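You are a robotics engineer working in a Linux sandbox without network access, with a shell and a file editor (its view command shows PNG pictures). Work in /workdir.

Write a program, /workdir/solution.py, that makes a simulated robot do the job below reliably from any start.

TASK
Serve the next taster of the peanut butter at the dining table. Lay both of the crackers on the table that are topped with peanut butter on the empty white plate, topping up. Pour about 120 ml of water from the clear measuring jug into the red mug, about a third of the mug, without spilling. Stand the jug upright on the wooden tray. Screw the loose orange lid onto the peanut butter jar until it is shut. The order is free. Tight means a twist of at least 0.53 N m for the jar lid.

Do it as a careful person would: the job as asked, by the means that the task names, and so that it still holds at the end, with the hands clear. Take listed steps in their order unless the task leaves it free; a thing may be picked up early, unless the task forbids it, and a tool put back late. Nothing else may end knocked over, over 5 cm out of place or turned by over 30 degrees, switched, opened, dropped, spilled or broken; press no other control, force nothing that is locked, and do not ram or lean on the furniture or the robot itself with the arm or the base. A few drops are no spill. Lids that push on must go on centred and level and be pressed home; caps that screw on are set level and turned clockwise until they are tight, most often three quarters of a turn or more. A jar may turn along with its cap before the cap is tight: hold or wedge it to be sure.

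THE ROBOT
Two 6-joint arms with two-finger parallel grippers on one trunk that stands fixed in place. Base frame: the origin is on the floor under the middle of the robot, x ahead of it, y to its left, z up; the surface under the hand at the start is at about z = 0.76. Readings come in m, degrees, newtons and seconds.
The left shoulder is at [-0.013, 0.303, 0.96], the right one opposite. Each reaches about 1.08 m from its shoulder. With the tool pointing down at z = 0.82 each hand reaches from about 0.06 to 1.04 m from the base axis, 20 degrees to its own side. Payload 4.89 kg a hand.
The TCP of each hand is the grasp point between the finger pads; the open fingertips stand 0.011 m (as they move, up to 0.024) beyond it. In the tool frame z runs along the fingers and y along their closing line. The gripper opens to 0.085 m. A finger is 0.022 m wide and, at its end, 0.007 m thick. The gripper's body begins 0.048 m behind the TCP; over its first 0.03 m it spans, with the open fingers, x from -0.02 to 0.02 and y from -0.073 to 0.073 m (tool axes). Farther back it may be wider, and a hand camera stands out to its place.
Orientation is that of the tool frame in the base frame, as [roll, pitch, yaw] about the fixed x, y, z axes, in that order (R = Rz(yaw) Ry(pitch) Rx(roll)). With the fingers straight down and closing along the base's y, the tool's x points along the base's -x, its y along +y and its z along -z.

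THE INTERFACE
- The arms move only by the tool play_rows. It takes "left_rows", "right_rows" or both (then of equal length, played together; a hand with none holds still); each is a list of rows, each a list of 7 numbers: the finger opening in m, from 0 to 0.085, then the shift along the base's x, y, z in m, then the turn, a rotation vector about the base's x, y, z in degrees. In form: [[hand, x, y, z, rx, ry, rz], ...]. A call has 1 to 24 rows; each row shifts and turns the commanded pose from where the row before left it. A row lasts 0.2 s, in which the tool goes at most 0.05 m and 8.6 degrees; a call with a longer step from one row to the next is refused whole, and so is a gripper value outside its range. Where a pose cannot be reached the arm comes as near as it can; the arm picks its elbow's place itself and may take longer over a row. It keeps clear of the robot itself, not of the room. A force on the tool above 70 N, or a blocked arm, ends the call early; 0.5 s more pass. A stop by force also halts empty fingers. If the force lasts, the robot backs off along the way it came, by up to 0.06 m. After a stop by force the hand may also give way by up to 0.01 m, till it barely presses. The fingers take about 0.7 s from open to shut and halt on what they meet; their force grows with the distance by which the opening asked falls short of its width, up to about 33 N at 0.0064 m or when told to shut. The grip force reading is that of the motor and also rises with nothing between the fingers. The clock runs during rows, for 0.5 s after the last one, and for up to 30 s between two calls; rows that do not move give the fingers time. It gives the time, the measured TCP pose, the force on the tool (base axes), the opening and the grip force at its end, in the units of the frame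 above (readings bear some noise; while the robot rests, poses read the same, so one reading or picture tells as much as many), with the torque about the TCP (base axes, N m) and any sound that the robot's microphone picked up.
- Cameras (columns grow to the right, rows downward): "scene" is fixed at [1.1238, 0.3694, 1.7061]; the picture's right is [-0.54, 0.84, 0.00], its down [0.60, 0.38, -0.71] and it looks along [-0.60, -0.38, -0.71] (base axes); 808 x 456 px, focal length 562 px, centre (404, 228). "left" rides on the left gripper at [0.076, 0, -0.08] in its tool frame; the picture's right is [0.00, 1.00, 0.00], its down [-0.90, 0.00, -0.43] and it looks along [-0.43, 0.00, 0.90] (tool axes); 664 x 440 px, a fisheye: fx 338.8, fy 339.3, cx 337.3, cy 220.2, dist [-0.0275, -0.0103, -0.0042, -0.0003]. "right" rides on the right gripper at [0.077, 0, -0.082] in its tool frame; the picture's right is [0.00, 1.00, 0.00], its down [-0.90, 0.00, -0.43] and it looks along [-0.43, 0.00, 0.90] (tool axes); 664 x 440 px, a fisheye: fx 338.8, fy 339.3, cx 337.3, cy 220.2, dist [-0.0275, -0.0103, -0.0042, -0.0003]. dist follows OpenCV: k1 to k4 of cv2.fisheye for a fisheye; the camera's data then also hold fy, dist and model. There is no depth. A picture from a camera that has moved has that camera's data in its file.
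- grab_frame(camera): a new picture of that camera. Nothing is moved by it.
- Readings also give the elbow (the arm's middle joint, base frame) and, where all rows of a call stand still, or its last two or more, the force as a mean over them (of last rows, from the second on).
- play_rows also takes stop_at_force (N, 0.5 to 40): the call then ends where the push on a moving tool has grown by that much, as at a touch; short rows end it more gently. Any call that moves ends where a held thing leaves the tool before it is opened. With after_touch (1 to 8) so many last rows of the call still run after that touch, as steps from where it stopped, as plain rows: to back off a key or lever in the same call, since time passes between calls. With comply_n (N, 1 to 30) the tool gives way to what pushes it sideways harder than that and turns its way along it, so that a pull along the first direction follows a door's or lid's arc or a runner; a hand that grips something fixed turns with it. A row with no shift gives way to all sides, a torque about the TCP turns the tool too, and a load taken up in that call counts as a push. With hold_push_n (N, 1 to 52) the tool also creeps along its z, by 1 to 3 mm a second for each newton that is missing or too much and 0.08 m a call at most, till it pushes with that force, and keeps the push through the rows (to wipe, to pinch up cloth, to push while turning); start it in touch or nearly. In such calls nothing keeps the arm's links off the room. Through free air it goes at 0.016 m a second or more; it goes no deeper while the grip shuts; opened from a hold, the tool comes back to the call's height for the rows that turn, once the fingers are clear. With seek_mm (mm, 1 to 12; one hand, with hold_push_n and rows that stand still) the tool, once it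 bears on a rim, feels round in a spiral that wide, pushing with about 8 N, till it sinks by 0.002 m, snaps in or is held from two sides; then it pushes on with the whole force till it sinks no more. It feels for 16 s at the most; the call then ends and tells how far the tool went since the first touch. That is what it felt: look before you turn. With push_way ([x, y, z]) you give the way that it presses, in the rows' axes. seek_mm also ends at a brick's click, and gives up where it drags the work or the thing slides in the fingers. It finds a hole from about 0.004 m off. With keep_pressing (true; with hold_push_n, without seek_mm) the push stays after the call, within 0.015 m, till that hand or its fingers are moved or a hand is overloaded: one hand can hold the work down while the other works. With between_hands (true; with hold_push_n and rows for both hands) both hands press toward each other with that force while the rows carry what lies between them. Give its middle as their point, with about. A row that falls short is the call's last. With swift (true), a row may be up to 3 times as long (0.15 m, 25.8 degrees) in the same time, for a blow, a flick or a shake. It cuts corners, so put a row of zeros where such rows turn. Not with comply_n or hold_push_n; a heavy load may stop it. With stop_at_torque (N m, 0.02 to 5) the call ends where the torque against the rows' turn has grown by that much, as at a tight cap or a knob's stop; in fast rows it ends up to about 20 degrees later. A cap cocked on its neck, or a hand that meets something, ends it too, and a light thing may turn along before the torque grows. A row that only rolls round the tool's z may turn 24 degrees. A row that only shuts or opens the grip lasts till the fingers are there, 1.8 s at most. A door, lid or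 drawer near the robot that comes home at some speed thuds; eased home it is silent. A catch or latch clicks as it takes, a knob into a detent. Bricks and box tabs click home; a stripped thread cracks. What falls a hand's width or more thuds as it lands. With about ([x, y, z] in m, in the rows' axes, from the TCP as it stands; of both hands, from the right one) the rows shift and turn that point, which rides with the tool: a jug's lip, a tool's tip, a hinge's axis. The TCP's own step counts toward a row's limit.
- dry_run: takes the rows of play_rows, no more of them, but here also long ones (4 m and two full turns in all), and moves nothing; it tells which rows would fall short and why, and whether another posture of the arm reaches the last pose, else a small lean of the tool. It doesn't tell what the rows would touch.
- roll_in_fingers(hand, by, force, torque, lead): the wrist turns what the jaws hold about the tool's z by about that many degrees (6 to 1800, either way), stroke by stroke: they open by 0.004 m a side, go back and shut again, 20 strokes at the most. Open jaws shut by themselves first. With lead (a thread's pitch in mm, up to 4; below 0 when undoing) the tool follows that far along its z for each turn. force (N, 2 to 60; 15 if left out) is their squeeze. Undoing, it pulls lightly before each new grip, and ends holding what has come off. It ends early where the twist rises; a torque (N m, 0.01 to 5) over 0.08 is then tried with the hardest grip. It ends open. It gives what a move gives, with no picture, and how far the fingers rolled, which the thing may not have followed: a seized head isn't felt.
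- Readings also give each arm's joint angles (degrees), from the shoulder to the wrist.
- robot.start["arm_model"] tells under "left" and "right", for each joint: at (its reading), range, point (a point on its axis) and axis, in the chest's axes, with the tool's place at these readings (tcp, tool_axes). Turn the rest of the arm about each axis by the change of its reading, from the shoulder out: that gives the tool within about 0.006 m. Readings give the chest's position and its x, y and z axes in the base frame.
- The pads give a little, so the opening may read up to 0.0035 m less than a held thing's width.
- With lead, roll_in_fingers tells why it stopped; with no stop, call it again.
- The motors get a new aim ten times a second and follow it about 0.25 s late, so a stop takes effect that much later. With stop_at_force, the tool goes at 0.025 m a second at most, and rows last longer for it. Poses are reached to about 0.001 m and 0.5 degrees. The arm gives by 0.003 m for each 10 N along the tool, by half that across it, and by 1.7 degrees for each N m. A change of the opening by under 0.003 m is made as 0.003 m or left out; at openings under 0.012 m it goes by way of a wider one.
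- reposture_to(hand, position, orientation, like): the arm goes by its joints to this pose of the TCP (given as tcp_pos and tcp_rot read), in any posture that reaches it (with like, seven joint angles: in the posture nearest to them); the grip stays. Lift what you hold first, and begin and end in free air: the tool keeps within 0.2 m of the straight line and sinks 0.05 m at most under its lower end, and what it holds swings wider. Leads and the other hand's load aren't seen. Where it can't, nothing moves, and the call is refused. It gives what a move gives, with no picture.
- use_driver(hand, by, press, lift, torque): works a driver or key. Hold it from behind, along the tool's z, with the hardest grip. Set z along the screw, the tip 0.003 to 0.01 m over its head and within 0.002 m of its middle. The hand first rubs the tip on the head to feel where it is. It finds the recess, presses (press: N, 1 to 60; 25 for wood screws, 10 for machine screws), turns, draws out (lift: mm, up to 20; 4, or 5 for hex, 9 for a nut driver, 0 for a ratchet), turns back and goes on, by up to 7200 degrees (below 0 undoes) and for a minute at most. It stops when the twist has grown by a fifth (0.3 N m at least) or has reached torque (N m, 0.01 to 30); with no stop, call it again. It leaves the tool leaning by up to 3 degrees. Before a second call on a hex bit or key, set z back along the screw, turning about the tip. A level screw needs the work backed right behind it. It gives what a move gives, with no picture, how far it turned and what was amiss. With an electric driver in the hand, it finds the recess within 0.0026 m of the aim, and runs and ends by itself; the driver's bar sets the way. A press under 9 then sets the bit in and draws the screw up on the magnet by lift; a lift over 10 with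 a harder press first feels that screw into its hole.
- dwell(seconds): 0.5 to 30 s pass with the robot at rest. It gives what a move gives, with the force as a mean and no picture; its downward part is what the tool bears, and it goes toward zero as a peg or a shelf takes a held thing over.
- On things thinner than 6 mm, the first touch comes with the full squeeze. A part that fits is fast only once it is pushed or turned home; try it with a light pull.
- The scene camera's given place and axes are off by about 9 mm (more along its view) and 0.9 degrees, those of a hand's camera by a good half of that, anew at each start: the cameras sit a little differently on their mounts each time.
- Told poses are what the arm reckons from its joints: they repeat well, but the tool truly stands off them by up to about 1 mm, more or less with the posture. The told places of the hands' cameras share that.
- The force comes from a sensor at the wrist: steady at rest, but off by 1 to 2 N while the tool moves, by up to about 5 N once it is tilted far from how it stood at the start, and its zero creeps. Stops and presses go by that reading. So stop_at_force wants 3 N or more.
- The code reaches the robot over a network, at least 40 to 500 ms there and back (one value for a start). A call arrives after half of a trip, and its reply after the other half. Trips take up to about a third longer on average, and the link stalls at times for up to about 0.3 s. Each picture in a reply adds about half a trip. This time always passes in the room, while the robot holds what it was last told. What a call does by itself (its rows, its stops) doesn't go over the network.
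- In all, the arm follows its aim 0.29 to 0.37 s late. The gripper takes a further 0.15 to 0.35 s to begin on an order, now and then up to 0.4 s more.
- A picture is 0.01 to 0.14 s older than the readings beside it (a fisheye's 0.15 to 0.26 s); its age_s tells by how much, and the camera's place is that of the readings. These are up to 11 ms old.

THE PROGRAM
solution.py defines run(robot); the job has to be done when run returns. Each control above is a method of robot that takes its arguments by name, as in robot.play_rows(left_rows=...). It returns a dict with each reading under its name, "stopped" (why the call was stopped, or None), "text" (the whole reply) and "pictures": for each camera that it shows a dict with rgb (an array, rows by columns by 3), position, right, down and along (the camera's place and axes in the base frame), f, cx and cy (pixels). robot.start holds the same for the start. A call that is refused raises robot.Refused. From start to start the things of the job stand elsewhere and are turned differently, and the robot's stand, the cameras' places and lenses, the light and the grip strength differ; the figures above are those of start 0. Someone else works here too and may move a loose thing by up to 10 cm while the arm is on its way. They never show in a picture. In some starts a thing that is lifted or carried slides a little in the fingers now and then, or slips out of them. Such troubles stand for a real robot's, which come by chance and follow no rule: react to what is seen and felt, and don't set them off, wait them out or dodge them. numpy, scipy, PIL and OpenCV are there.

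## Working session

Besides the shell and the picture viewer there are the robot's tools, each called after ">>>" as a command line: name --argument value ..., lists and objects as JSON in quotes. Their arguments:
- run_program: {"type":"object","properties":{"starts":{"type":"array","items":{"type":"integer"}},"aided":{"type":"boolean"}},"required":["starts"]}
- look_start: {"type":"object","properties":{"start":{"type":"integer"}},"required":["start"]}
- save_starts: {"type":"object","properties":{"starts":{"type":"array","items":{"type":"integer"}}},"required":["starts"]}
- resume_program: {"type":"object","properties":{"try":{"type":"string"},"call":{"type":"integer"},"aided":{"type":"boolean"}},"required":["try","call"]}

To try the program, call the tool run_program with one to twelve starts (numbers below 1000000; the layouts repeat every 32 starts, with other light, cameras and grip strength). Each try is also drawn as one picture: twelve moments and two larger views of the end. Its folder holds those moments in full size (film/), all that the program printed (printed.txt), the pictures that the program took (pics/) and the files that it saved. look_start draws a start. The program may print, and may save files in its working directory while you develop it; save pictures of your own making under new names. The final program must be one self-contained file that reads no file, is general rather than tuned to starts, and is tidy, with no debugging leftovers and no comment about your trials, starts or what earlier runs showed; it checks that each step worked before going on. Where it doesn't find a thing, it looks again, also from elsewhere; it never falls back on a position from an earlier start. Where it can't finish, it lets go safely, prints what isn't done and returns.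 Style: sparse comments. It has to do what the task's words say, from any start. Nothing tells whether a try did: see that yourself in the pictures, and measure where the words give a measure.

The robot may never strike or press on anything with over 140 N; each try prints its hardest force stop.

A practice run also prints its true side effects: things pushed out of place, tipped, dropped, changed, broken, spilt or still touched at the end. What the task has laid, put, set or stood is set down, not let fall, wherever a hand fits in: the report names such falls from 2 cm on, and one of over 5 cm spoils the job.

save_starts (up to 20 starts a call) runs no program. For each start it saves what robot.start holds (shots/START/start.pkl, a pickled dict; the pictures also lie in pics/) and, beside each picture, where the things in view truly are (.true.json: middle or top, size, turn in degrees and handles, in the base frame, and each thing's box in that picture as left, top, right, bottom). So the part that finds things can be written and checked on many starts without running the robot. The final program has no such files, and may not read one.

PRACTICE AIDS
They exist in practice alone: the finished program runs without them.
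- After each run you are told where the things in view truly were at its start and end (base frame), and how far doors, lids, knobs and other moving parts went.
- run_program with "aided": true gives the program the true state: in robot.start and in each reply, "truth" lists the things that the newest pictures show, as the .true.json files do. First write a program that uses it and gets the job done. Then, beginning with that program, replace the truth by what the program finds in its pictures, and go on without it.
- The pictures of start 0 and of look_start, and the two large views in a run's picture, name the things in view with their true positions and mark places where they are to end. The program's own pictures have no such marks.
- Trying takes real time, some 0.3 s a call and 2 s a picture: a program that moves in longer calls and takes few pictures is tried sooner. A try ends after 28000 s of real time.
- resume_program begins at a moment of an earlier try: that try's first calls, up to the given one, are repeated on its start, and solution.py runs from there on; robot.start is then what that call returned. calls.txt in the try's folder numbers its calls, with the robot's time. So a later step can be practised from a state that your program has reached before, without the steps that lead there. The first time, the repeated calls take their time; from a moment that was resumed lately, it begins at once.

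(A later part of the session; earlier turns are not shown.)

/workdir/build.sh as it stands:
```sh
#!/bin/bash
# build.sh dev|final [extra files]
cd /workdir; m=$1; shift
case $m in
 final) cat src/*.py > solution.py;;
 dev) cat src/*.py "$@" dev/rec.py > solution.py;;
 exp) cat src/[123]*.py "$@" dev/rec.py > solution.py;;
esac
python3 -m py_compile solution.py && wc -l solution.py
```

```bash
cd /workdir; cat src/50_job.py; cat dev/rec.py
```

```text
# ---------------------------------------------------------------- the job

SERVING = 120       # millilitres
TIGHT = 0.85        # newton metres


class Water:
    AZIMUTHS = range(40, 146, 15)   # the ways in which the spout may point

    def __init__(self, table):
        self.table, self.hand = table, table.left
        (self.jug,), (self.mug,), (self.tray,) = (table.seek(kind) for kind in (Jug, Mug, Tray))
        self.served, self.unmeasured, self.stock, self.last_tilt = 0.0, False, None, None

    def do(self):
        self.table.employ(self.hand)
        for _ in range(4):
            if self.unmeasured:
                self.measure_mug()
            if self.served > SERVING - 15:
                break
            self.take_jug()
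            self.pour()
            self.stand_jug()
        if not self.jug_on_tray():
            self.take_jug()
            self.stand_jug()
        if abs(self.served - SERVING) > 25:
            return f"the mug holds about {self.served:.0f} ml"

    def pouring(self, azimuth, tilt):
        """The jug's pose; as it tips, its lip comes forward and down over the middle of the mug."""
        away = max(1 - tilt / 48, 0)
        R = turn(azimuth * UP) @ turn([0, tilt, 0])
        lip = at_height(self.mug.position, 0.125 + 0.06 * away) - (0.005 + 0.08 * away) * heading(azimuth)
        return Pose(lip - R @ Jug.lip, R)

    def rate_pour(self, azimuth, grasp, way=()):
        poses = [self.pouring(azimuth, tilt) @ grasp for tilt in range(0, 73, 12)]
        rating = self.table.comfort(self.hand, way, poses, load=self.jug.foot(grasp), skip=[self.mug, self.jug])
        return rating and rating - 0.2 * abs(azimuth - 85)

    def choose_azimuth(self):
        return best(self.AZIMUTHS, lambda azimuth: self.rate_pour(azimuth, self.hand.grasp), "pour")

    def take_jug(self):
        def then(grasp, hover):
            ratings = [self.rate_pour(azimuth, grasp, [hover]) for azimuth in self.AZIMUTHS]
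            return max(filter(None, ratings), default=None)

        table, jug = self.table, self.jug
        table.bring_to_left(jug, then)
        if self.stock is None:
            self.stock = table.gauge(table.employ(self.hand), jug)
        if self.stock is None:
            raise Trouble("the water in the jug was not seen")
        table.take(self.hand, jug, then)

    def pour(self):
        table, hand = self.table, self.hand

        def peering():
            azimuth = self.choose_azimuth()
            tool = self.pouring(azimuth, 0) @ hand.grasp
            return Pose(tool.position + 0.07 * heading(azimuth) - 0.076 * tool.rotation[:, 0] + 0.07 * UP, tool.rotation)

        table.settle(hand, self.mug, peering)
        azimuth = self.choose_azimuth()
        table.go(hand, self.pouring(azimuth, 0) @ hand.grasp)
        table.check_hold(hand)
        hand.move(self.pouring(azimuth, 0) @ hand.grasp)
        tilt = Jug.tilt_for(self.stock - SERVING)
        if self.last_tilt:
            tilt = self.last_tilt + tilt - Jug.tilt_for(self.stock - self.served)
        onset = max(Jug.tilt_for(self.stock - self.served) - 9, 30)
        self.last_tilt, self.unmeasured = tilt, True
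        print("stock", self.stock, "tilt", tilt, "azimuth", azimuth)
        try:
            self.tip(azimuth, onset)
            self.tip(azimuth, tilt)
            hand.wait(12)
        finally:
            if hand.load:
                self.tip(azimuth, onset)
                hand.wait(1)
                self.tip(azimuth, 0)

    def tip(self, azimuth, tilt):
        hand = self.hand
        axis = (hand.pose @ hand.grasp.inverse).rotation[:, 2]
        now = np.degrees(np.arctan2(axis @ heading(azimuth), axis[2]))
        hand.sweep(lambda s: self.pouring(azimuth, now + s * (tilt - now)) @ hand.grasp, abs(tilt - now) / 3 + 0.1)

    def stand_jug(self):
        table, hand = self.table, self.hand

        def stance(yaw):
            return standing(self.tray.position + 0.02 * heading(yaw), yaw, Tray.floor)

        def rate(yaw):
            tool = stance(yaw) @ hand.grasp
            rating = table.comfort(hand, [], [tool.raised(0.11), tool], skip=[self.tray])
            room = min(apart(tool.position, hand.chain.points[0]), 0.36)
            return rating and rating + 200 * room - 0.05 * abs(wrap(yaw - self.jug.yaw))

        def above():
            self.tray_yaw = best(range(0, 360, 20), rate, "stand the jug on the tray")
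            return (stance(self.tray_yaw) @ hand.grasp).raised(0.11)

        table.settle(hand, self.tray, above)
        table.set_down(hand, stance(self.tray_yaw))

    def measure_mug(self):
        served = self.table.gauge(self.hand, self.mug)
        print("served", served, self.mug.level, self.mug.step)
        self.served, self.unmeasured = SERVING if served is None else served, False

    def jug_on_tray(self):
        x, y, _ = (self.tray.pose.inverse @ self.jug.pose).position
        return abs(x) < 0.11 and abs(y) < 0.065


class Crackers:
    def __init__(self, table, jar):
        self.table, self.hand, self.jar = table, table.right, jar
        self.crackers, (self.plate,) = table.seek(Cracker, 2), table.seek(Plate)

    def do(self):
        self.table.employ(self.hand)
        for _ in range(4):
            waiting = [cracker for cracker in self.crackers if not self.on_plate(cracker)]
            if not waiting:
                return None
            self.lay(min(waiting, key=lambda cracker: apart(cracker.position, self.plate.position)))
        raise Trouble("a cracker does not stay on the plate")

    def on_plate(self, cracker):
        return apart(cracker.position, self.plate.position) < 0.065

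    def choose_place(self, cracker, grasp):
        """Side by side, with the fingers across the line between the two."""
        laid = [other for other in self.crackers if other is not cracker and self.on_plate(other)]
        if laid:
            side = azimuth_of(self.plate.position - laid[0].position)
            distance = max(0.07 - apart(self.plate.position, laid[0].position), 0.02)
            sides = [side]
        else:
            distance, sides = 0.035, range(0, 360, 30)
        reach = azimuth_of(self.plate.position - self.hand.chain.points[0])
        options = [standing(self.plate.position + distance * heading(side), side + flip - azimuth_of(grasp.rotation[:, 0]),
                            Plate.floor) for side in sides for flip in (0, 180)]

        def rate(pose):
            tool = pose @ grasp
            rating = self.table.comfort(self.hand, [], [tool.raised(0.05), tool], skip=[self.plate, *self.crackers])
            return rating and rating + 100 * (pose.position - self.plate.position) @ heading(reach)

        return best(options, rate, "reach the plate")

    def lay(self, cracker):
        table, hand = self.table, self.hand
        table.take(hand, cracker)
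        table.settle(hand, self.plate, lambda: (self.choose_place(cracker, hand.grasp) @ hand.grasp).raised(0.035))
        table.set_down(hand, self.choose_place(cracker, hand.grasp))
        table.confirm(hand, cracker)


class Closing:
    """The jar is brought to where one hand can hold it while the other screws the lid on."""

    def __init__(self, table):
        self.table, self.left, self.right = table, table.left, table.right
        (self.jar,), (self.lid,) = table.seek(Jar), table.seek(Lid)
        self.home, self.bench, self.tight = None, None, False

    def holding(self, place, azimuth=110):
        """The holder's poses: above the jar, behind it, and round it."""
        hold = Pose(at_height(place, 0.036) - 0.005 * heading(azimuth), frame(heading(azimuth, -18), UP))
        return hold.backed(0.05).raised(0.1), hold.backed(0.035), hold

    def bring_jar(self):
        table, hand, jar = self.table, self.right, self.jar
        if self.bench is not None:
            return
        table.take(hand, jar)
        self.home = self.home or jar.pose
        low = [thing for thing in table.things if isinstance(thing, (Cracker, Lid, Jar))]

        def rate(place):
            if hand.plan([standing(place, jar.yaw) @ hand.grasp]):
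                return table.comfort(hand, [], self.holding(place), skip=low)

        bench = table.free_place(jar, (0.42, -0.15), rate)
        table.set_down(hand, standing(bench, jar.yaw))
        self.bench = bench

    def do(self):
        if not self.tight:
            self.bring_jar()
            if not isinstance(self.jar, ShutJar):
                self.fetch_lid()
                self.hold_jar()
                self.seat_lid()
            else:
                self.hold_jar()
            self.screw()
            self.let_go()
        self.return_jar()

    def fetch_lid(self):
        table, lid = self.table, self.lid
        if not lid.top_up:
            table.take(self.right, lid)
            if not lid.top_up:
                return self.hand_over()
            table.put_aside(self.right, (0.45, -0.1))
        table.bring_to_left(lid)
        table.take(self.left, lid)

    def hand_over(self):
        """The right hand holds the lid out top first and the left takes it from that side."""
        table, left, right, lid = self.table, self.left, self.right, self.lid

        def offering(place):
            return [Pose(at_height(place, 0.24), frame(heading(*way), UP)) for way in ((135, -30), (115, 20))]

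        def rate(place):
            halfway, offer = offering(place)
            rating = table.comfort(right, [halfway], [offer, offer.backed(0.06)])
            return rating and rating - 60 * apart(place, (0.45, -0.15))

        halfway, offer = offering(best([(x, y) for x in (0.4, 0.45, 0.5) for y in (-0.15, -0.1, -0.05, 0)], rate,
                                       "hand the lid over"))
        table.go(right, Pose(halfway.position, right.pose.rotation), still=0)
        right.move(halfway, still=0)
        right.move(offer, pace=0.6)
        table.check_hold(right)
        top = right.pose @ right.grasp.inverse
        inward = top.rotation[:, 2]
        closing = right.pose.rotation[:, 1]
        meet = Pose(top.position - 0.0005 * inward, frame(inward, -closing * np.sign(closing[0])))
        left.grip(OPEN)
        table.go(left, Pose(meet.backed(0.1).raised(0.1).position, frame(-UP, meet.rotation[:, 0])), still=0)
        left.move(meet.backed(0.1))
        left.look()
        left.move(meet.backed(0.035), pace=0.5, still=0)
        left.approach(meet)
        if abs(left.grip(0) - lid.span) > 0.004:
            left.release()
            left.move(meet.backed(0.1))
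            raise Trouble("the left hand missed the lid")
        right.release()
        lid.top_up, left.load, left.grasp = True, lid, Pose(0.0185 * UP, downward(0))
        right.move(right.pose.backed(0.06), pace=0.5, still=0)
        left.move(left.pose.backed(0.06), pace=0.5, still=0)

    def hold_jar(self):
        table, left, right, jar = self.table, self.left, self.right, self.jar
        aside = overhead(jar.position + [0, 0.17, 0], 0.24, 155)
        left.move(aside, pace=0.6, still=0)
        right.grip(OPEN)
        above, behind, hold = self.holding(jar.position)
        right.move(above)
        if table.update(jar, [right.look()], 0.03) is None:
            self.bench = None
            raise Trouble("the jar is not where it was stood")
        above, behind, hold = self.holding(jar.position)
        right.move(behind, pace=0.5, still=0)
        right.approach(hold)
        if abs(right.grip(0) - jar.span) > 0.004:
            raise Trouble("the jar is not squarely between the fingers")

    def seat_lid(self):
        table, left, jar = self.table, self.left, self.jar
        table.go(left, overhead(jar.position - 0.06 * heading(150), 0.2, 150))
        if table.update(jar, [left.look()], 0.015) is None:
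            raise Trouble("the jar's neck was not seen")
        table.check_hold(left)
        seated = standing(jar.position, 150 - azimuth_of(left.grasp.rotation[:, 0]), 0.084) @ left.grasp
        left.move(seated.raised(0.03), pace=0.5, still=0)
        left.move(seated.raised(0.02), pace=0.2)
        self.right.look()
        if not left.feel(0.03, 4):
            raise Trouble("the lid did not meet the jar")
        print("lid touch", left.pose.height - seated.height)
        if left.pose.height > seated.height + 0.004:
            left.play([[0] * 7] * 3, hold_push_n=8, seek_mm=6)
            print("lid sought", left.pose.height - seated.height)
        if abs(left.pose.height - seated.height) > 0.004:
            left.move(seated.raised(0.03), pace=0.3)
            raise Trouble("the lid does not sit on the neck")
        centre = (left.pose @ left.grasp.inverse).position
        left.release()
        shut = ShutJar(at_height(centre, 0))
        shut.yaw = jar.yaw
        table.things = [thing for thing in table.things if thing not in (jar, self.lid)] + [shut]
        self.jar = shut
        self.right.look()

    def screw(self):
        left, right, turned = self.left, self.right, 0.0
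        if apart(left.pose.position, self.jar.position) > 0.02:
            left.grip(OPEN)
            self.table.go(left, overhead(self.jar.position, 0.14, 150))
            left.approach(overhead(self.jar.position, 0.102, 150))
        for _ in range(10):
            left.move(overhead(self.jar.position, 0.102, 150))
            if abs(left.grip(0) - Lid.span) > 0.004:
                raise Trouble("the lid is not squarely between the fingers")
            left.wait()
            free, start = left.read("moment")[2], left.yaw
            stopped = left.play([[0, 0, 0, 0, 0, 0, -3]] * 24, hold_push_n=6, stop_at_torque=0.25)
            while stopped and wrap(start - left.yaw) < 85:
                left.wait()
                twist = left.read("moment")[2] - free
                print("  twist", round(twist, 2), round(turned + wrap(start - left.yaw), 1), left.pose.height)
                if twist > TIGHT:
                    self.tight = True
                    break
                left.play([[0, 0, 0, 0, 0, 0, -np.clip(3 * (TIGHT - twist), 0.7, 2.5)]])
            turned += wrap(start - left.yaw)
            left.release()
            if self.tight:
                right.look()
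                return
        raise Trouble("the lid does not come tight")

    def let_go(self):
        left, right = self.left, self.right
        left.move(left.pose.raised(0.1), pace=0.5, still=0)
        self.table.rest(left)
        right.release()
        right.move(right.pose.backed(0.035), pace=0.3, still=0)
        right.move(right.pose.backed(0.015).raised(0.14), pace=0.6, still=0)

    def return_jar(self):
        table, hand, jar = self.table, self.right, self.jar
        if apart(jar.position, self.home.position) < 0.015:
            return

        def then(grasp, hover):
            tool = self.home @ grasp
            return table.comfort(hand, [hover], [tool.raised(0.04), tool, tool.backed(jar.hover)], skip=[jar])

        table.take(hand, jar, then)
        table.set_down(hand, self.home)
        table.confirm(hand, jar)


def attempt(table, step, refused, tries=4):
    """Runs a step until it works; returns what is left amiss, if anything."""
    for _ in range(tries):
        try:
            return step()
        except (Trouble, refused) as trouble:
            amiss = str(trouble)
            print("Trouble:", amiss)
        try:
            table.recover()
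        except (Trouble, refused) as trouble:
            print("Trouble:", trouble)
    return amiss


def run(robot):
    table = Table(robot)
    table.views = table.survey(table.right) + table.survey(table.left)
    table.seek(Cruet)
    water, closing = Water(table), Closing(table)
    crackers = Crackers(table, closing)
    for what, step in (("water", water.do), ("jar", closing.bring_jar), ("crackers", crackers.do), ("lid", closing.do)):
        amiss = attempt(table, step, robot.Refused)
        if amiss:
            print(f"Not done: {what}: {amiss}")
    table.rest(table.right)
    table.rest(table.left)


# ---- dev recorder
import pickle as _pk, sys as _sys, traceback as _tb
_LOG=[]; TRUTH=[]
class _Rec:
    def __init__(s,robot): s._r=robot; s.start=robot.start; s.Refused=robot.Refused; s.last=robot.start; s.n=0; s._t(robot.start)
    now=[]
    def _t(s,r):
        for t in r.get('truth') or []:
            if 'centre' not in t: continue
            same=[o for o in TRUTH if o['name']==t['name']]
            if t['name'] in('mug','topped cracker','peanut butter dollop','teaspoon'): same=[o for o in same if apart(o['centre'],t['centre'])<.03]
            for o in same: TRUTH.remove(o)
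            TRUTH.append(t)
        s.now=TRUTH
    def __getattr__(s,name):
        f=getattr(s._r,name)
        def call(**k):
            r=f(**k); s._t(r); s.n+=1
            fr=_sys._getframe(1); st=[]
            while fr and fr.f_code.co_name!='run': st.append(fr.f_code.co_name); fr=fr.f_back
            e=dict(call=name,n=s.n,stack=st[::-1],truth=r.get('truth'),opt={a:b for a,b in k.items() if 'rows' not in a},tag=getattr(s,'_tag',''))
            if name=='grab_frame':
                p=dict(r['pictures'][k['camera']]); p['png']=cv2.imencode('.png',p.pop('rgb'))[1]; e['pic']=p
            else: s.last=r
            e['state']={a:b for a,b in s.last.items() if a not in('pictures','arm_model','truth','text')}
            _LOG.append(e); return r
        return call
    _tag=''
_print=print; _F=open('log.txt','w'); _RB=[]
def print(*a,**k):
    t=_RB[0].last.get('clock',0) if _RB else 0
    a=[round(float(x),4) if isinstance(x,float) else x for x in a]
    _print(f'{_RB[0].n if _RB else 0:4d} {t:6.1f}',*a,file=_F,flush=True)
    if str(a[0]).startswith(('Trouble','Not done','served')): _print(_RB[0].n,*a)
_NM={'cracker':'topped cracker','lid':'jar lid','jar':'peanut butter jar','plate':'snack plate','red mug':'mug','jug':'measuring jug','tray':'wooden tray','cruet stand':'pine cone'}
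def _err(th):
    T=[t for t in _RB[0].now if t['name']==_NM[th.name]]
    if not T: return ''
    ax=lambda t:np.array(t['centre'])-{'mug':.019,'measuring jug':.015}.get(t['name'],0)*heading(t['yaw'])
    t=min(T,key=lambda t:apart(ax(t),th.position)); e=((th.position-ax(t))[:2]*1e3).round(1)
    return f'err {e} '+(f'{wrap(th.yaw-t["yaw"]-180*(th.name=="jug"),th.period):.1f}' if th.period else '')+(' BIG' if np.hypot(*e)>6 else '')
def _hook(cls,name,after):
    f=getattr(cls,name)
    def g(s,*a,**k):
        pre=getattr(a[0],'grasp',None) if a else None
        r=f(s,*a,**k); after(s,a,r,pre); return r
    setattr(cls,name,g)
if 'Table' in globals():
    _hook(Table,'update',lambda s,a,r,p:print('update',a[0].name,a[0].position[:2],'off',r,'rating',round(a[0].rating,2),_err(a[0])))
    _hook(Table,'seek',lambda s,a,r,p:[print('seek',t.name,t.position[:2],round(t.rating,2),_err(t)) for t in r])
    _hook(Table,'survey',lambda s,a,r,p:print('mount',a[0].side,a[0].mount*[1e3,1e3,1e3,1,1,1]))
    _hook(Table,'take',lambda s,a,r,p:print('took',a[1].name,a[0].side,'yaw',round(a[0].yaw),'lean',round(np.linalg.norm(swing_and_yaw(a[0].pose.rotation)[0])),'w',a[0].width,'h',a[0].pose.height))
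    _hook(Table,'gauge',lambda s,a,r,p:print('gauge',a[1].name,r,a[1].level,round(a[1].step,2),_err(a[1])))
    _hook(Table,'check_hold',lambda s,a,r,p:print('hold',a[0].load.name,a[0].side,((a[0].grasp.inverse@p).position*1e3).round(1),turn_vector((a[0].grasp.inverse@p).rotation).round(1)))
    _hook(Hand,'feel',lambda s,a,r,p:print('feel',s.load and s.load.name,r,'h',s.pose.height,'foot',s.load and (s.pose@s.grasp.inverse).height))
_run=run
def run(robot):
    np.set_printoptions(precision=4,suppress=True,linewidth=170)
    _RB.append(_Rec(robot))
    try: _run(_RB[0])
    except Exception: _tb.print_exc(file=_sys.stdout)
    finally: print('end'); _pk.dump(dict(log=_LOG,model=robot.start.get('arm_model')),open('log.pkl','wb'))
```

```bash
cd /workdir; ./build.sh dev; cat dev/data.py
```

```text
1536 solution.py
import pickle,glob,os,sys,time
os.chdir('/workdir')
for f in sorted(glob.glob('src/[123]*.py')): exec(compile(open(f).read(),f,'exec'))
np.set_printoptions(precision=4,suppress=True,linewidth=170)
class Run:
    def __init__(s,d,recal=False):
        s.dir=d; s.name=d.split('_start')[-1]; D=pickle.load(open(d+'/log.pkl','rb')); s.log=D['log']; s.shots=[e for e in s.log if 'pic' in e]
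        s.truth=[]
        for e in s.log:
            for t in e['truth'] or []:
                if 'centre' in t and not any(o['name']==t['name'] and apart(o['centre'],t['centre'])<.03 for o in s.truth): s.truth.append(t)
        f=d+'/mount.pkl'
        if recal or not os.path.exists(f):
            s.mount={h:np.zeros(6) for h in('left','right')}
            s.mount={h:calibrate([s.view(e) for e in s.shots if e['opt']['camera']==h and(e['tag'] not in('','plate') or 'survey' in e['stack'])],b) for h,b in(('right',(.3,.9,-.58,.1)),('left',(.2,.8,-.35,.35)))}
            pickle.dump(s.mount,open(f,'wb'))
        s.mount=pickle.load(open(f,'rb'))
    def view(s,e):
        p=dict(e['pic']); p['rgb']=cv2.imdecode(p['png'],1); v=View(p,s.mount[e['opt']['camera']]); v.e=e; return v
    def views(s,tag,cam=None): return [s.view(e) for e in s.shots if (e['tag']==tag or tag in e['stack']) and cam in(None,e['opt']['camera'])]
    def T(s,name): return [t for t in s.truth if t['name']==name and not(name=='mug' and t['centre'][0]>.6)]
    def axis(s,name):
        t=s.T(name)[0]; return np.array(t['centre'])-{'mug':.019,'measuring jug':.015}.get(name,0)*heading(t['yaw'])
def runs(pat='014',**k): return [Run(d,**k) for d in sorted(glob.glob(f'runs/{pat}_start*'))]
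def ortho(v,c,w,h,n=150):
    g=Grid((c[0]-w,c[0]+w,c[1]-w,c[1]+w),2*w/n); return np.ascontiguousarray(v.sample(g.points(h),v.rgb)[0][:n,:n][::-1,::-1,::-1])
def sheet(ims,cols,out='out/a.png'):
    H=max(i.shape[0] for i in ims); W=max(i.shape[1] for i in ims)
    ims=[cv2.copyMakeBorder(i if i.ndim==3 else cv2.cvtColor(i,8),0,H-i.shape[0]+2,0,W-i.shape[1]+2,0) for i in ims]
    while len(ims)%cols: ims.append(ims[0]*0)
    cv2.imwrite(out,np.vstack([np.hstack(ims[i:i+cols]) for i in range(0,len(ims),cols)]))
def lab(im,t): im=np.ascontiguousarray(im); cv2.putText(im,str(t),(3,13),0,.45,(0,200,0),1); return im
def white(v):
    l=v.log[v.valid>0][::7]; g=l.mean(1); return np.median(l[g>=np.percentile(g,70)],0)
def aligned(v,c,yaw,w,h,n=200,im=None):
    u=np.linspace(w,-w,n); P=at_height(c,h)+u[:,None,None]*heading(yaw)+u[None,:,None]*heading(yaw+90)
    return v.sample(P,im)
def show(l,gain=1): return np.clip(np.exp(l*gain)*200,0,255).astype(np.uint8)[...,::-1]
NAMES={Cracker:'topped cracker',Lid:'jar lid',Jar:'peanut butter jar',Plate:'snack plate',Mug:'mug',Jug:'measuring jug',Tray:'wooden tray'}
def tpose(K,t):
    c=np.array(t['centre'])-{'mug':.019,'measuring jug':.015}.get(t['name'],0)*heading(t['yaw']); return c,t['yaw']+180*(K is Jug)
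def report(K,V,box,truths):
    """best true and best false rating, and fit error"""
    pad=K.radius+.02; o=Overlay(V,np.add(box,[-pad,pad,-pad,pad]),K.cell); S=K.rate(o); x,y=o.grid.x,o.grid.y
    S[(x<box[0])|(x>box[1])|(y<box[2])|(y>box[3])]=0; pk=o.peaks(S,4,K.radius); T=[tpose(K,t) for t in truths]; s=''
    for c,yaw in T:
        if not(box[0]<c[0]<box[1] and box[2]<c[1]<box[3]): continue
        m=[(a,p) for a,p in pk if apart(p,c)<.025 and a>0]
        if not m: s+='MISS '; continue
        f=K(m[0][1]).fit(V); d=(f.position-c)*1e3; s+=f'{m[0][0]:.2f}({d[0]:.0f},{d[1]:.0f}'+(f',{wrap(f.yaw-yaw,K.period):.0f}°' if K.period else '')+') '
    fa=[(a,p) for a,p in pk if all(apart(p,c)>=.025 for c,_ in T)]
    return s+(f'f{fa[0][0]:.2f}'+(f'@{fa[0][1][:2].round(2)}' if fa[0][0]>K.sure else '') if fa else '')
```

>>> run_program --starts '[0,1]' --aided true

```text
start 0: the program ran to its end; ended at 479 s after 233 calls; force stops 0; side effects: peanut jar was pushed out of place; peanut jar/cap is still touched; picture: runs/015_start0/film.png
truly, at the start (base frame, m): topped cracker middle [0.564, -0.432, 0.762], turned -31.0 degrees; snack plate middle [0.62, -0.08, 0.77], turned -180.0 degrees; topped cracker middle [0.503, -0.284, 0.762], turned 75.0 degrees; measuring jug middle [0.404, -0.119, 0.832], turned 58.0 degrees; mug middle [0.263, 0.11, 0.807], turned -115.0 degrees; wooden tray middle [0.335, 0.376, 0.791], turned -95.0 degrees; peanut butter jar middle [0.778, -0.453, 0.808], turned 126.0 degrees; mini pumpkin middle [0.39, -0.728, 0.957], turned -160.0 degrees; pine cone middle [0.629, -0.709, 0.943], turned -160.0 degrees; silk flower bunch middle [0.374, -0.855, 1.049], turned 180.0 degrees; pepper shaker cap middle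 [0.603, -0.682, 0.864], turned -180.0 degrees; frozen button middle [0.443, -0.674, 0.837], slid to -0.0 (shut 0.0, open 0.002); painted pumpkin middle [0.592, -0.818, 0.983], turned 180.0 degrees; reheat button middle [0.443, -0.674, 0.813], slid to -0.0 (shut 0.0, open 0.002); salt shaker cap middle [0.663, -0.682, 0.864], turned -180.0 degrees; brew button middle [0.82, -0.662, 1.02], slid to -0.0 (shut 0.0, open 0.002)
truly, at the end (base frame, m): topped cracker middle [0.591, -0.097, 0.768], turned 29.0 degrees; snack plate middle [0.62, -0.08, 0.77], turned -180.0 degrees; topped cracker middle [0.65, -0.063, 0.768], turned 120.0 degrees; measuring jug middle [0.326, 0.385, 0.841], turned -13.0 degrees; mug middle [0.263, 0.11, 0.807], turned -115.0 degrees; wooden tray middle [0.335, 0.376, 0.791], turned -95.0 degrees; peanut butter jar middle [0.421, -0.149, 0.808], turned 133.0 degrees; jar lid middle [0.381, 0.4, 1.157], turned -67.0 degrees; brew button middle [0.82, -0.662, 1.02], slid to -0.0 (shut 0.0, open 0.002); pine cone middle [0.629, -0.709, 0.943], turned -160.0 degrees; pepper shaker cap middle [0.603, -0.682, 0.864], turned -180.0 degrees; salt shaker cap middle [0.663, -0.682, 0.864], turned -180.0 degrees; coffee maker lid middle [0.842, -0.796, 1.103], turned to -0.0 degrees (shut 0.0, open 100.0)
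truly, parts that move: frozen button slides from 0 (shut) to 2 (open) mm: -0 at the start, -0 to -0 on the way, -0 at the end; reheat button slides from 0 (shut) to 2 (open) mm: -0 at the start, -0 to -0 on the way, -0 at the end; brew button slides from 0 (shut) to 2 (open) mm: -0 at the start, -0 to -0 on the way, -0 at the end; stop button slides from 0 (shut) to 2 (open) mm: -0 at the start, -0 to -0 on the way, -0 at the end; strong button slides from 0 (shut) to 2 (open) mm: -0 at the start, -0 to -0 on the way, -0 at the end; coffee maker lid turns from 0 (shut) to 100 (open) degrees: -0 at the start, -0 to -0 on the way, -0 at the end; browning dial turns from 0 (shut) to 250 (open) degrees: 100 at the start, 100 to 100 on the way, 100 at the end; cancel button slides from 0 (shut) to 2 (open) mm: -0 at the start, -0 to -0 on the way, -0 at the end
117 served 128.6302 0.044 0.2981
127 Trouble: the jar slipped out of the right hand
225 Trouble: stopped in row 3 (left hand): it sank and bears again, or is held from two sides; the commanded pose is now the measured one
232 Trouble: there is no way to set the lid down
233 Trouble: there is no way to take the lid with the right hand
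233 Trouble: there is no way to set the lid down
233 Trouble: there is no way to take the lid with the right hand
233 Trouble: there is no way to set the lid down
233 Trouble: there is no way to take the lid with the right hand
233 Trouble: there is no way to set the lid down
233 Not done: lid: there is no way to take the lid with the right hand

start 1: the program ran to its end; ended at 447 s after 209 calls; force stops 0; side effects: peanut jar was pushed out of place; peanut jar/cap is still touched; picture: runs/015_start1/film.png
truly, at the start (base frame, m): topped cracker middle [0.559, -0.416, 0.762], turned 178.0 degrees; snack plate middle [0.67, -0.13, 0.77], turned -180.0 degrees; topped cracker middle [0.534, -0.294, 0.762], turned 80.0 degrees; measuring jug middle [0.337, -0.333, 0.832], turned -5.0 degrees; mug middle [0.331, 0.076, 0.807], turned -165.0 degrees; wooden tray middle [0.424, 0.364, 0.791], turned -39.0 degrees; peanut butter jar middle [0.835, -0.358, 0.808], turned -112.0 degrees; peanut butter dollop middle [0.558, -0.416, 0.769]; peanut butter dollop middle [0.533, -0.295, 0.768]; mug middle [0.735, 0.205, 0.807], turned 150.0 degrees; jar lid middle [0.649, -0.306, 0.77], turned -180.0 degrees; mini pumpkin middle [0.44, -0.778, 0.957], turned -160.0 degrees; teaspoon middle [0.755, 0.035, 0.767], turned -85.0 degrees; frozen button middle [0.493, -0.724, 0.837], slid to -0.0 (shut 0.0, open 0.002); tasting card middle [0.72, -0.368, 0.76], its own corners [[0.816, -0.321, 0.76], [0.647, -0.29, 0.76], [0.624, -0.414, 0.76], [0.793, -0.445, 0.76]], 100% lying open; browning dial middle [0.421, -0.706, 0.809], turned to 100.0 degrees (shut 0.0, open 250.0)
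truly, at the end (base frame, m): topped cracker middle [0.644, -0.145, 0.768], turned -151.0 degrees; snack plate middle [0.67, -0.13, 0.77], turned -180.0 degrees; topped cracker middle [0.702, -0.112, 0.768], turned 120.0 degrees; measuring jug middle [0.433, 0.35, 0.841], turned -98.0 degrees; mug middle [0.331, 0.076, 0.807], turned -165.0 degrees; wooden tray middle [0.424, 0.364, 0.791], turned -39.0 degrees; peanut butter jar middle [0.42, -0.149, 0.808], turned -112.0 degrees; jar lid middle [0.38, 0.401, 1.151], turned -60.0 degrees; brew button middle [0.87, -0.712, 1.02], slid to -0.0 (shut 0.0, open 0.002); pine cone middle [0.679, -0.759, 0.943], turned -160.0 degrees
truly, parts that move: frozen button slides from 0 (shut) to 2 (open) mm: -0 at the start, -0 to -0 on the way, -0 at the end; browning dial turns from 0 (shut) to 250 (open) degrees: 100 at the start, 100 to 100 on the way, 100 at the end; reheat button slides from 0 (shut) to 2 (open) mm: -0 at the start, -0 to -0 on the way, -0 at the end; brew button slides from 0 (shut) to 2 (open) mm: -0 at the start, -0 to -0 on the way, -0 at the end; strong button slides from 0 (shut) to 2 (open) mm: -0 at the start, -0 to -0 on the way, -0 at the end; cancel button slides from 0 (shut) to 2 (open) mm: -0 at the start, -0 to -0 on the way, -0 at the end; toaster lever slides from 0 (shut) to 60 (open) mm: -0 at the start, -0 to -0 on the way, -0 at the end
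106 served 121.5263 0.042 0.3582
202 Trouble: stopped in row 3 (left hand): it sank and bears again, or is held from two sides; the commanded pose is now the measured one
209 Trouble: there is no way to set the lid down
209 Trouble: there is no way to take the lid with the right hand
209 Trouble: there is no way to set the lid down
209 Trouble: there is no way to take the lid with the right hand
209 Trouble: there is no way to set the lid down
209 Trouble: there is no way to take the lid with the right hand
209 Trouble: there is no way to set the lid down
209 Not done: lid: there is no way to take the lid with the right hand
```

```bash
cd /workdir; cat runs/015_start0/log.txt; cat runs/015_start1/log.txt
```

```text
  19   28.9 mount right [  3.7446  -2.6935 -12.4172   0.0034   0.3376   0.2905]
  39   62.9 mount left [  4.4129   1.186  -13.9735  -0.7134  -0.4224   0.0611]
  39   62.9 seek cruet stand [ 0.6345 -0.7117] 0.58 err [ 5.5 -2.7]  BIG
  39   62.9 seek jug [ 0.3975 -0.1313] 0.56 err [1.5 0.4] 1.0
  39   62.9 seek red mug [0.2709 0.1275] 0.83 err [-0.1  0.2] 
  39   62.9 seek tray [0.3389 0.3835] 0.74 err [3.9 7.5] -0.2 BIG
  39   62.9 seek jar [ 0.7779 -0.4529] 0.7 err [-0.1  0.1] 
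  39   62.9 seek lid [ 0.5994 -0.2554] 0.88 err [0.4 0.6] 
  39   62.9 seek cracker [ 0.5035 -0.2854] 0.53 err [ 0.5 -1.4] -0.2
  39   62.9 seek cracker [ 0.5636 -0.4318] 0.47 err [-0.4  0.2] -0.8
  39   62.9 seek plate [ 0.6208 -0.0803] 0.62 err [ 0.8 -0.3] 
  44   80.6 update jug [ 0.396  -0.1323] off 0.0018 rating 0.41 err [-0.  -0.5] 0.3
  48   90.7 took jug right yaw 148 lean 3 w 0.0488 h 0.1501
  50   94.2 feel jug True h 0.1259 foot 0.0069
  56  106.5 update jug [ 0.3817 -0.1356] off 0.0059 rating 0.53 err [0.4 3.3] -2.7
  68  126.1 gauge jug 412.365 0.0568 0.58 err [ 0.4 -0.4] -0.8
  72  131.8 update jug [ 0.3832 -0.1394] off 0.0015 rating 0.46 err [ 1.9 -0.5] -0.1
  76  142.1 took jug left yaw -31 lean 3 w 0.0488 h 0.1504
  82  163.1 update red mug [0.2702 0.1281] off 0.001 rating 0.76 err [-0.8  0.9] 
  86  169.4 hold jug left [-1.4  0.   1.8] [ 0.  -2.4 -0. ]
  87  171.2 stock 412.365 tilt 60.4016 azimuth 85
  98  211.7 update tray [0.3306 0.3897] off 0.0104 rating 0.3 err [-4.4 13.7] -0.2 BIG
 100  216.6 feel jug True h 0.1352 foot 0.0132
 105  224.4 update red mug [0.2709 0.1268] off 0.0015 rating 0.73 err [-0.1 -0.4] 
 117  243.9 gauge red mug 128.6302 0.044 0.3 err [-0.7 -0.6] 
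 117  243.9 served 128.6302 0.044 0.2981
 123  256.7 update jar [ 0.7778 -0.4535] off 0.0005 rating 0.69 err [-0.2 -0.5] 
 127  268.2 Trouble: the jar slipped out of the right hand
 134  278.0 update jar [ 0.7777 -0.4539] off 0.0009 rating 0.68 err [-0.3  0.1] 
 138  288.9 took jar right yaw -150 lean 0 w 0.0699 h 0.0961
 141  297.6 feel jar True h 0.0665 foot 0.0005
 147  306.8 update cracker [ 0.5032 -0.2846] off 0.0008 rating 0.51 err [ 0.2 -0.6] 0.1
 150  315.6 feel None True h 0.0158 foot None
 153  321.2 took cracker right yaw 165 lean 0 w 0.0529 h 0.0508
 156  325.6 update plate [ 0.6198 -0.0803] off 0.001 rating 0.31 err [-0.2 -0.3] 
 158  329.5 feel cracker True h 0.0273 foot 0.0067
 162  334.2 update cracker [ 0.6523 -0.0623] off 0.0017 rating 0.56 err [2.3 0.7] -0.0
 166  340.5 update cracker [ 0.5644 -0.4323] off 0.0009 rating 0.5 err [ 0.4 -0.3] 0.0
 169  349.1 feel None True h 0.0156 foot None
 172  354.7 took cracker right yaw 149 lean 1 w 0.0533 h 0.0511
 175  359.6 update plate [ 0.6204 -0.0804] off 0.0007 rating 0.26 err [ 0.4 -0.4] 
 177  363.3 feel cracker True h 0.0275 foot 0.0069
 181  368.3 update cracker [ 0.5942 -0.0959] off 0.0024 rating 0.47 err [3.2 1.1] 1.6
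 185  373.7 update lid [ 0.5982 -0.2559] off 0.0012 rating 0.75 err [-0.8  0.1] 
 189  384.3 took lid right yaw -150 lean 0 w 0.0725 h 0.0497
 194  398.0 hold lid right [ 2.4  0.  -2.7] [-0.   0.9 -0. ]
 211  432.7 update jar [ 0.4223 -0.1512] off 0.0031 rating 0.61 err [ 1.3 -2.2] 
 217  444.1 update jar [ 0.4226 -0.1482] off 0.003 rating 0.74 err [ 1.6 -0.2] 
 219  445.5 hold lid left [ 3.4  0.  -7.5] [ 0.  -0.8  0. ]
 224  452.3 feel lid True h 0.1113 foot 0.1004
 224  452.3 lid touch 0.0164
 225  459.1 Trouble: stopped in row 3 (left hand): it sank and bears again, or is held from two sides; the commanded pose is now the measured one
 232  478.0 Trouble: there is no way to set the lid down
 233  479.4 Trouble: there is no way to take the lid with the right hand
 233  479.4 Trouble: there is no way to set the lid down
 233  479.4 Trouble: there is no way to take the lid with the right hand
 233  479.4 Trouble: there is no way to set the lid down
 233  479.4 Trouble: there is no way to take the lid with the right hand
 233  479.4 Trouble: there is no way to set the lid down
 233  479.4 Not done: lid: there is no way to take the lid with the right hand
 233  479.4 end
  19   30.1 mount right [-1.563  -2.8149  0.2651 -0.2641 -0.1255  0.3792]
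  39   65.8 mount left [ 6.0079 -0.9139 -0.4999  0.0359 -0.5473  0.2068]
  39   65.8 seek cruet stand [ 0.6853 -0.7639] 0.56 err [ 6.3 -4.9]  BIG
  39   65.8 seek jug [ 0.3226 -0.3322] 0.51 err [ 0.5 -0.5] -0.4
  39   65.8 seek red mug [0.3475 0.0804] 0.82 err [-1.8 -0.5] 
  39   65.8 seek tray [0.4202 0.3729] 0.74 err [-3.8  8.9] -0.3 BIG
  39   65.8 seek jar [ 0.8356 -0.359 ] 0.7 err [ 0.6 -1. ] 
  39   65.8 seek lid [ 0.6489 -0.3067] 0.87 err [-0.1 -0.7] 
  39   65.8 seek cracker [ 0.5334 -0.2962] 0.62 err [-0.6 -2.2] -0.3
  39   65.8 seek cracker [ 0.5597 -0.416 ] 0.55 err [ 0.7 -0. ] 0.8
  39   65.8 seek plate [ 0.6706 -0.1315] 0.64 err [ 0.6 -1.5] 
  42   79.0 update jug [ 0.3217 -0.3306] off 0.0018 rating 0.48 err [-0.4  1.1] -0.9
  54   99.9 gauge jug 406.1395 0.056 0.65 err [ 0.7 -1.9] 1.0
  58  106.9 update jug [ 0.3242 -0.3303] off 0.0035 rating 0.41 err [2.1 1.4] -1.5
  63  124.2 took jug left yaw -97 lean 4 w 0.0488 h 0.1498
  68  137.1 update red mug [0.3485 0.0805] off 0.0009 rating 0.74 err [-0.9 -0.4] 
  72  143.8 hold jug left [ 0.3 -0.   1.2] [ 0.  -5.2 -0. ]
  73  145.9 stock 406.1395 tilt 60.6872 azimuth 70
  84  187.1 update tray [0.4423 0.3561] off 0.0277 rating 0.34 err [18.3 -7.9] -0.2 BIG
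  87  190.6 update tray [0.4365 0.3466] off 0.0111 rating 0.31 err [ 12.5 -17.4] -0.7 BIG
  89  196.1 feel jug True h 0.1314 foot 0.0104
  94  203.7 update red mug [0.3481 0.0825] off 0.002 rating 0.7 err [-1.3  1.6] 
 106  224.4 gauge red mug 121.5263 0.042 0.36 err [-1.6 -1.2] 
 106  224.4 served 121.5263 0.042 0.3582
 111  236.1 update jar [ 0.8344 -0.3585] off 0.0013 rating 0.68 err [-0.6 -0.5] 
 115  247.7 took jar right yaw -150 lean 0 w 0.072 h 0.095
 118  256.9 feel jar True h 0.0651 foot -0.0009
 124  266.6 update cracker [ 0.5327 -0.295 ] off 0.0013 rating 0.62 err [-1.3 -1. ] -1.0
 127  275.7 feel None True h 0.0158 foot None
 130  281.7 took cracker right yaw 169 lean 0 w 0.0532 h 0.0505
 133  286.2 update plate [ 0.6695 -0.1306] off 0.0014 rating 0.3 err [-0.5 -0.6] 
 135  290.4 feel cracker True h 0.0268 foot 0.0062
 139  295.7 update cracker [ 0.7043 -0.111 ] off 0.0044 rating 0.57 err [2.3 1. ] -0.6
 143  302.3 update cracker [ 0.5582 -0.4164] off 0.0015 rating 0.62 err [-0.8 -0.4] 1.1
 146  311.3 feel None True h 0.0157 foot None
 149  317.1 took cracker right yaw 179 lean 0 w 0.0532 h 0.0508
 152  321.8 update plate [ 0.6699 -0.1303] off 0.0005 rating 0.28 err [-0.1 -0.3] 
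 154  326.0 feel cracker True h 0.0268 foot 0.0062
 158  331.3 update cracker [ 0.6463 -0.1441] off 0.0033 rating 0.45 err [2.3 0.9] 1.6
 162  337.0 update lid [ 0.6477 -0.3063] off 0.0013 rating 0.77 err [-1.3 -0.3] 
 166  348.4 took lid right yaw -150 lean 0 w 0.0727 h 0.0496
 171  362.9 hold lid right [ 1.5  0.  -2.8] [-0.   1.9 -0. ]
 188  399.5 update jar [ 0.4212 -0.1504] off 0.0011 rating 0.59 err [ 0.2 -2.4] 
 194  410.9 update jar [ 0.4211 -0.1493] off 0.0012 rating 0.71 err [ 1.1 -1.3] 
 196  412.5 hold lid left [ 2.7  0.  -4.4] [ 0.  -0.2  0. ]
 201  419.8 feel lid True h 0.1161 foot 0.102
 201  419.8 lid touch 0.018
 202  426.4 Trouble: stopped in row 3 (left hand): it sank and bears again, or is held from two sides; the commanded pose is now the measured one
 209  446.7 Trouble: there is no way to set the lid down
 209  446.7 Trouble: there is no way to take the lid with the right hand
 209  446.7 Trouble: there is no way to set the lid down
 209  446.7 Trouble: there is no way to take the lid with the right hand
 209  446.7 Trouble: there is no way to set the lid down
 209  446.7 Trouble: there is no way to take the lid with the right hand
 209  446.7 Trouble: there is no way to set the lid down
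 209  446.7 Not done: lid: there is no way to take the lid with the right hand
 209  446.7 end
```

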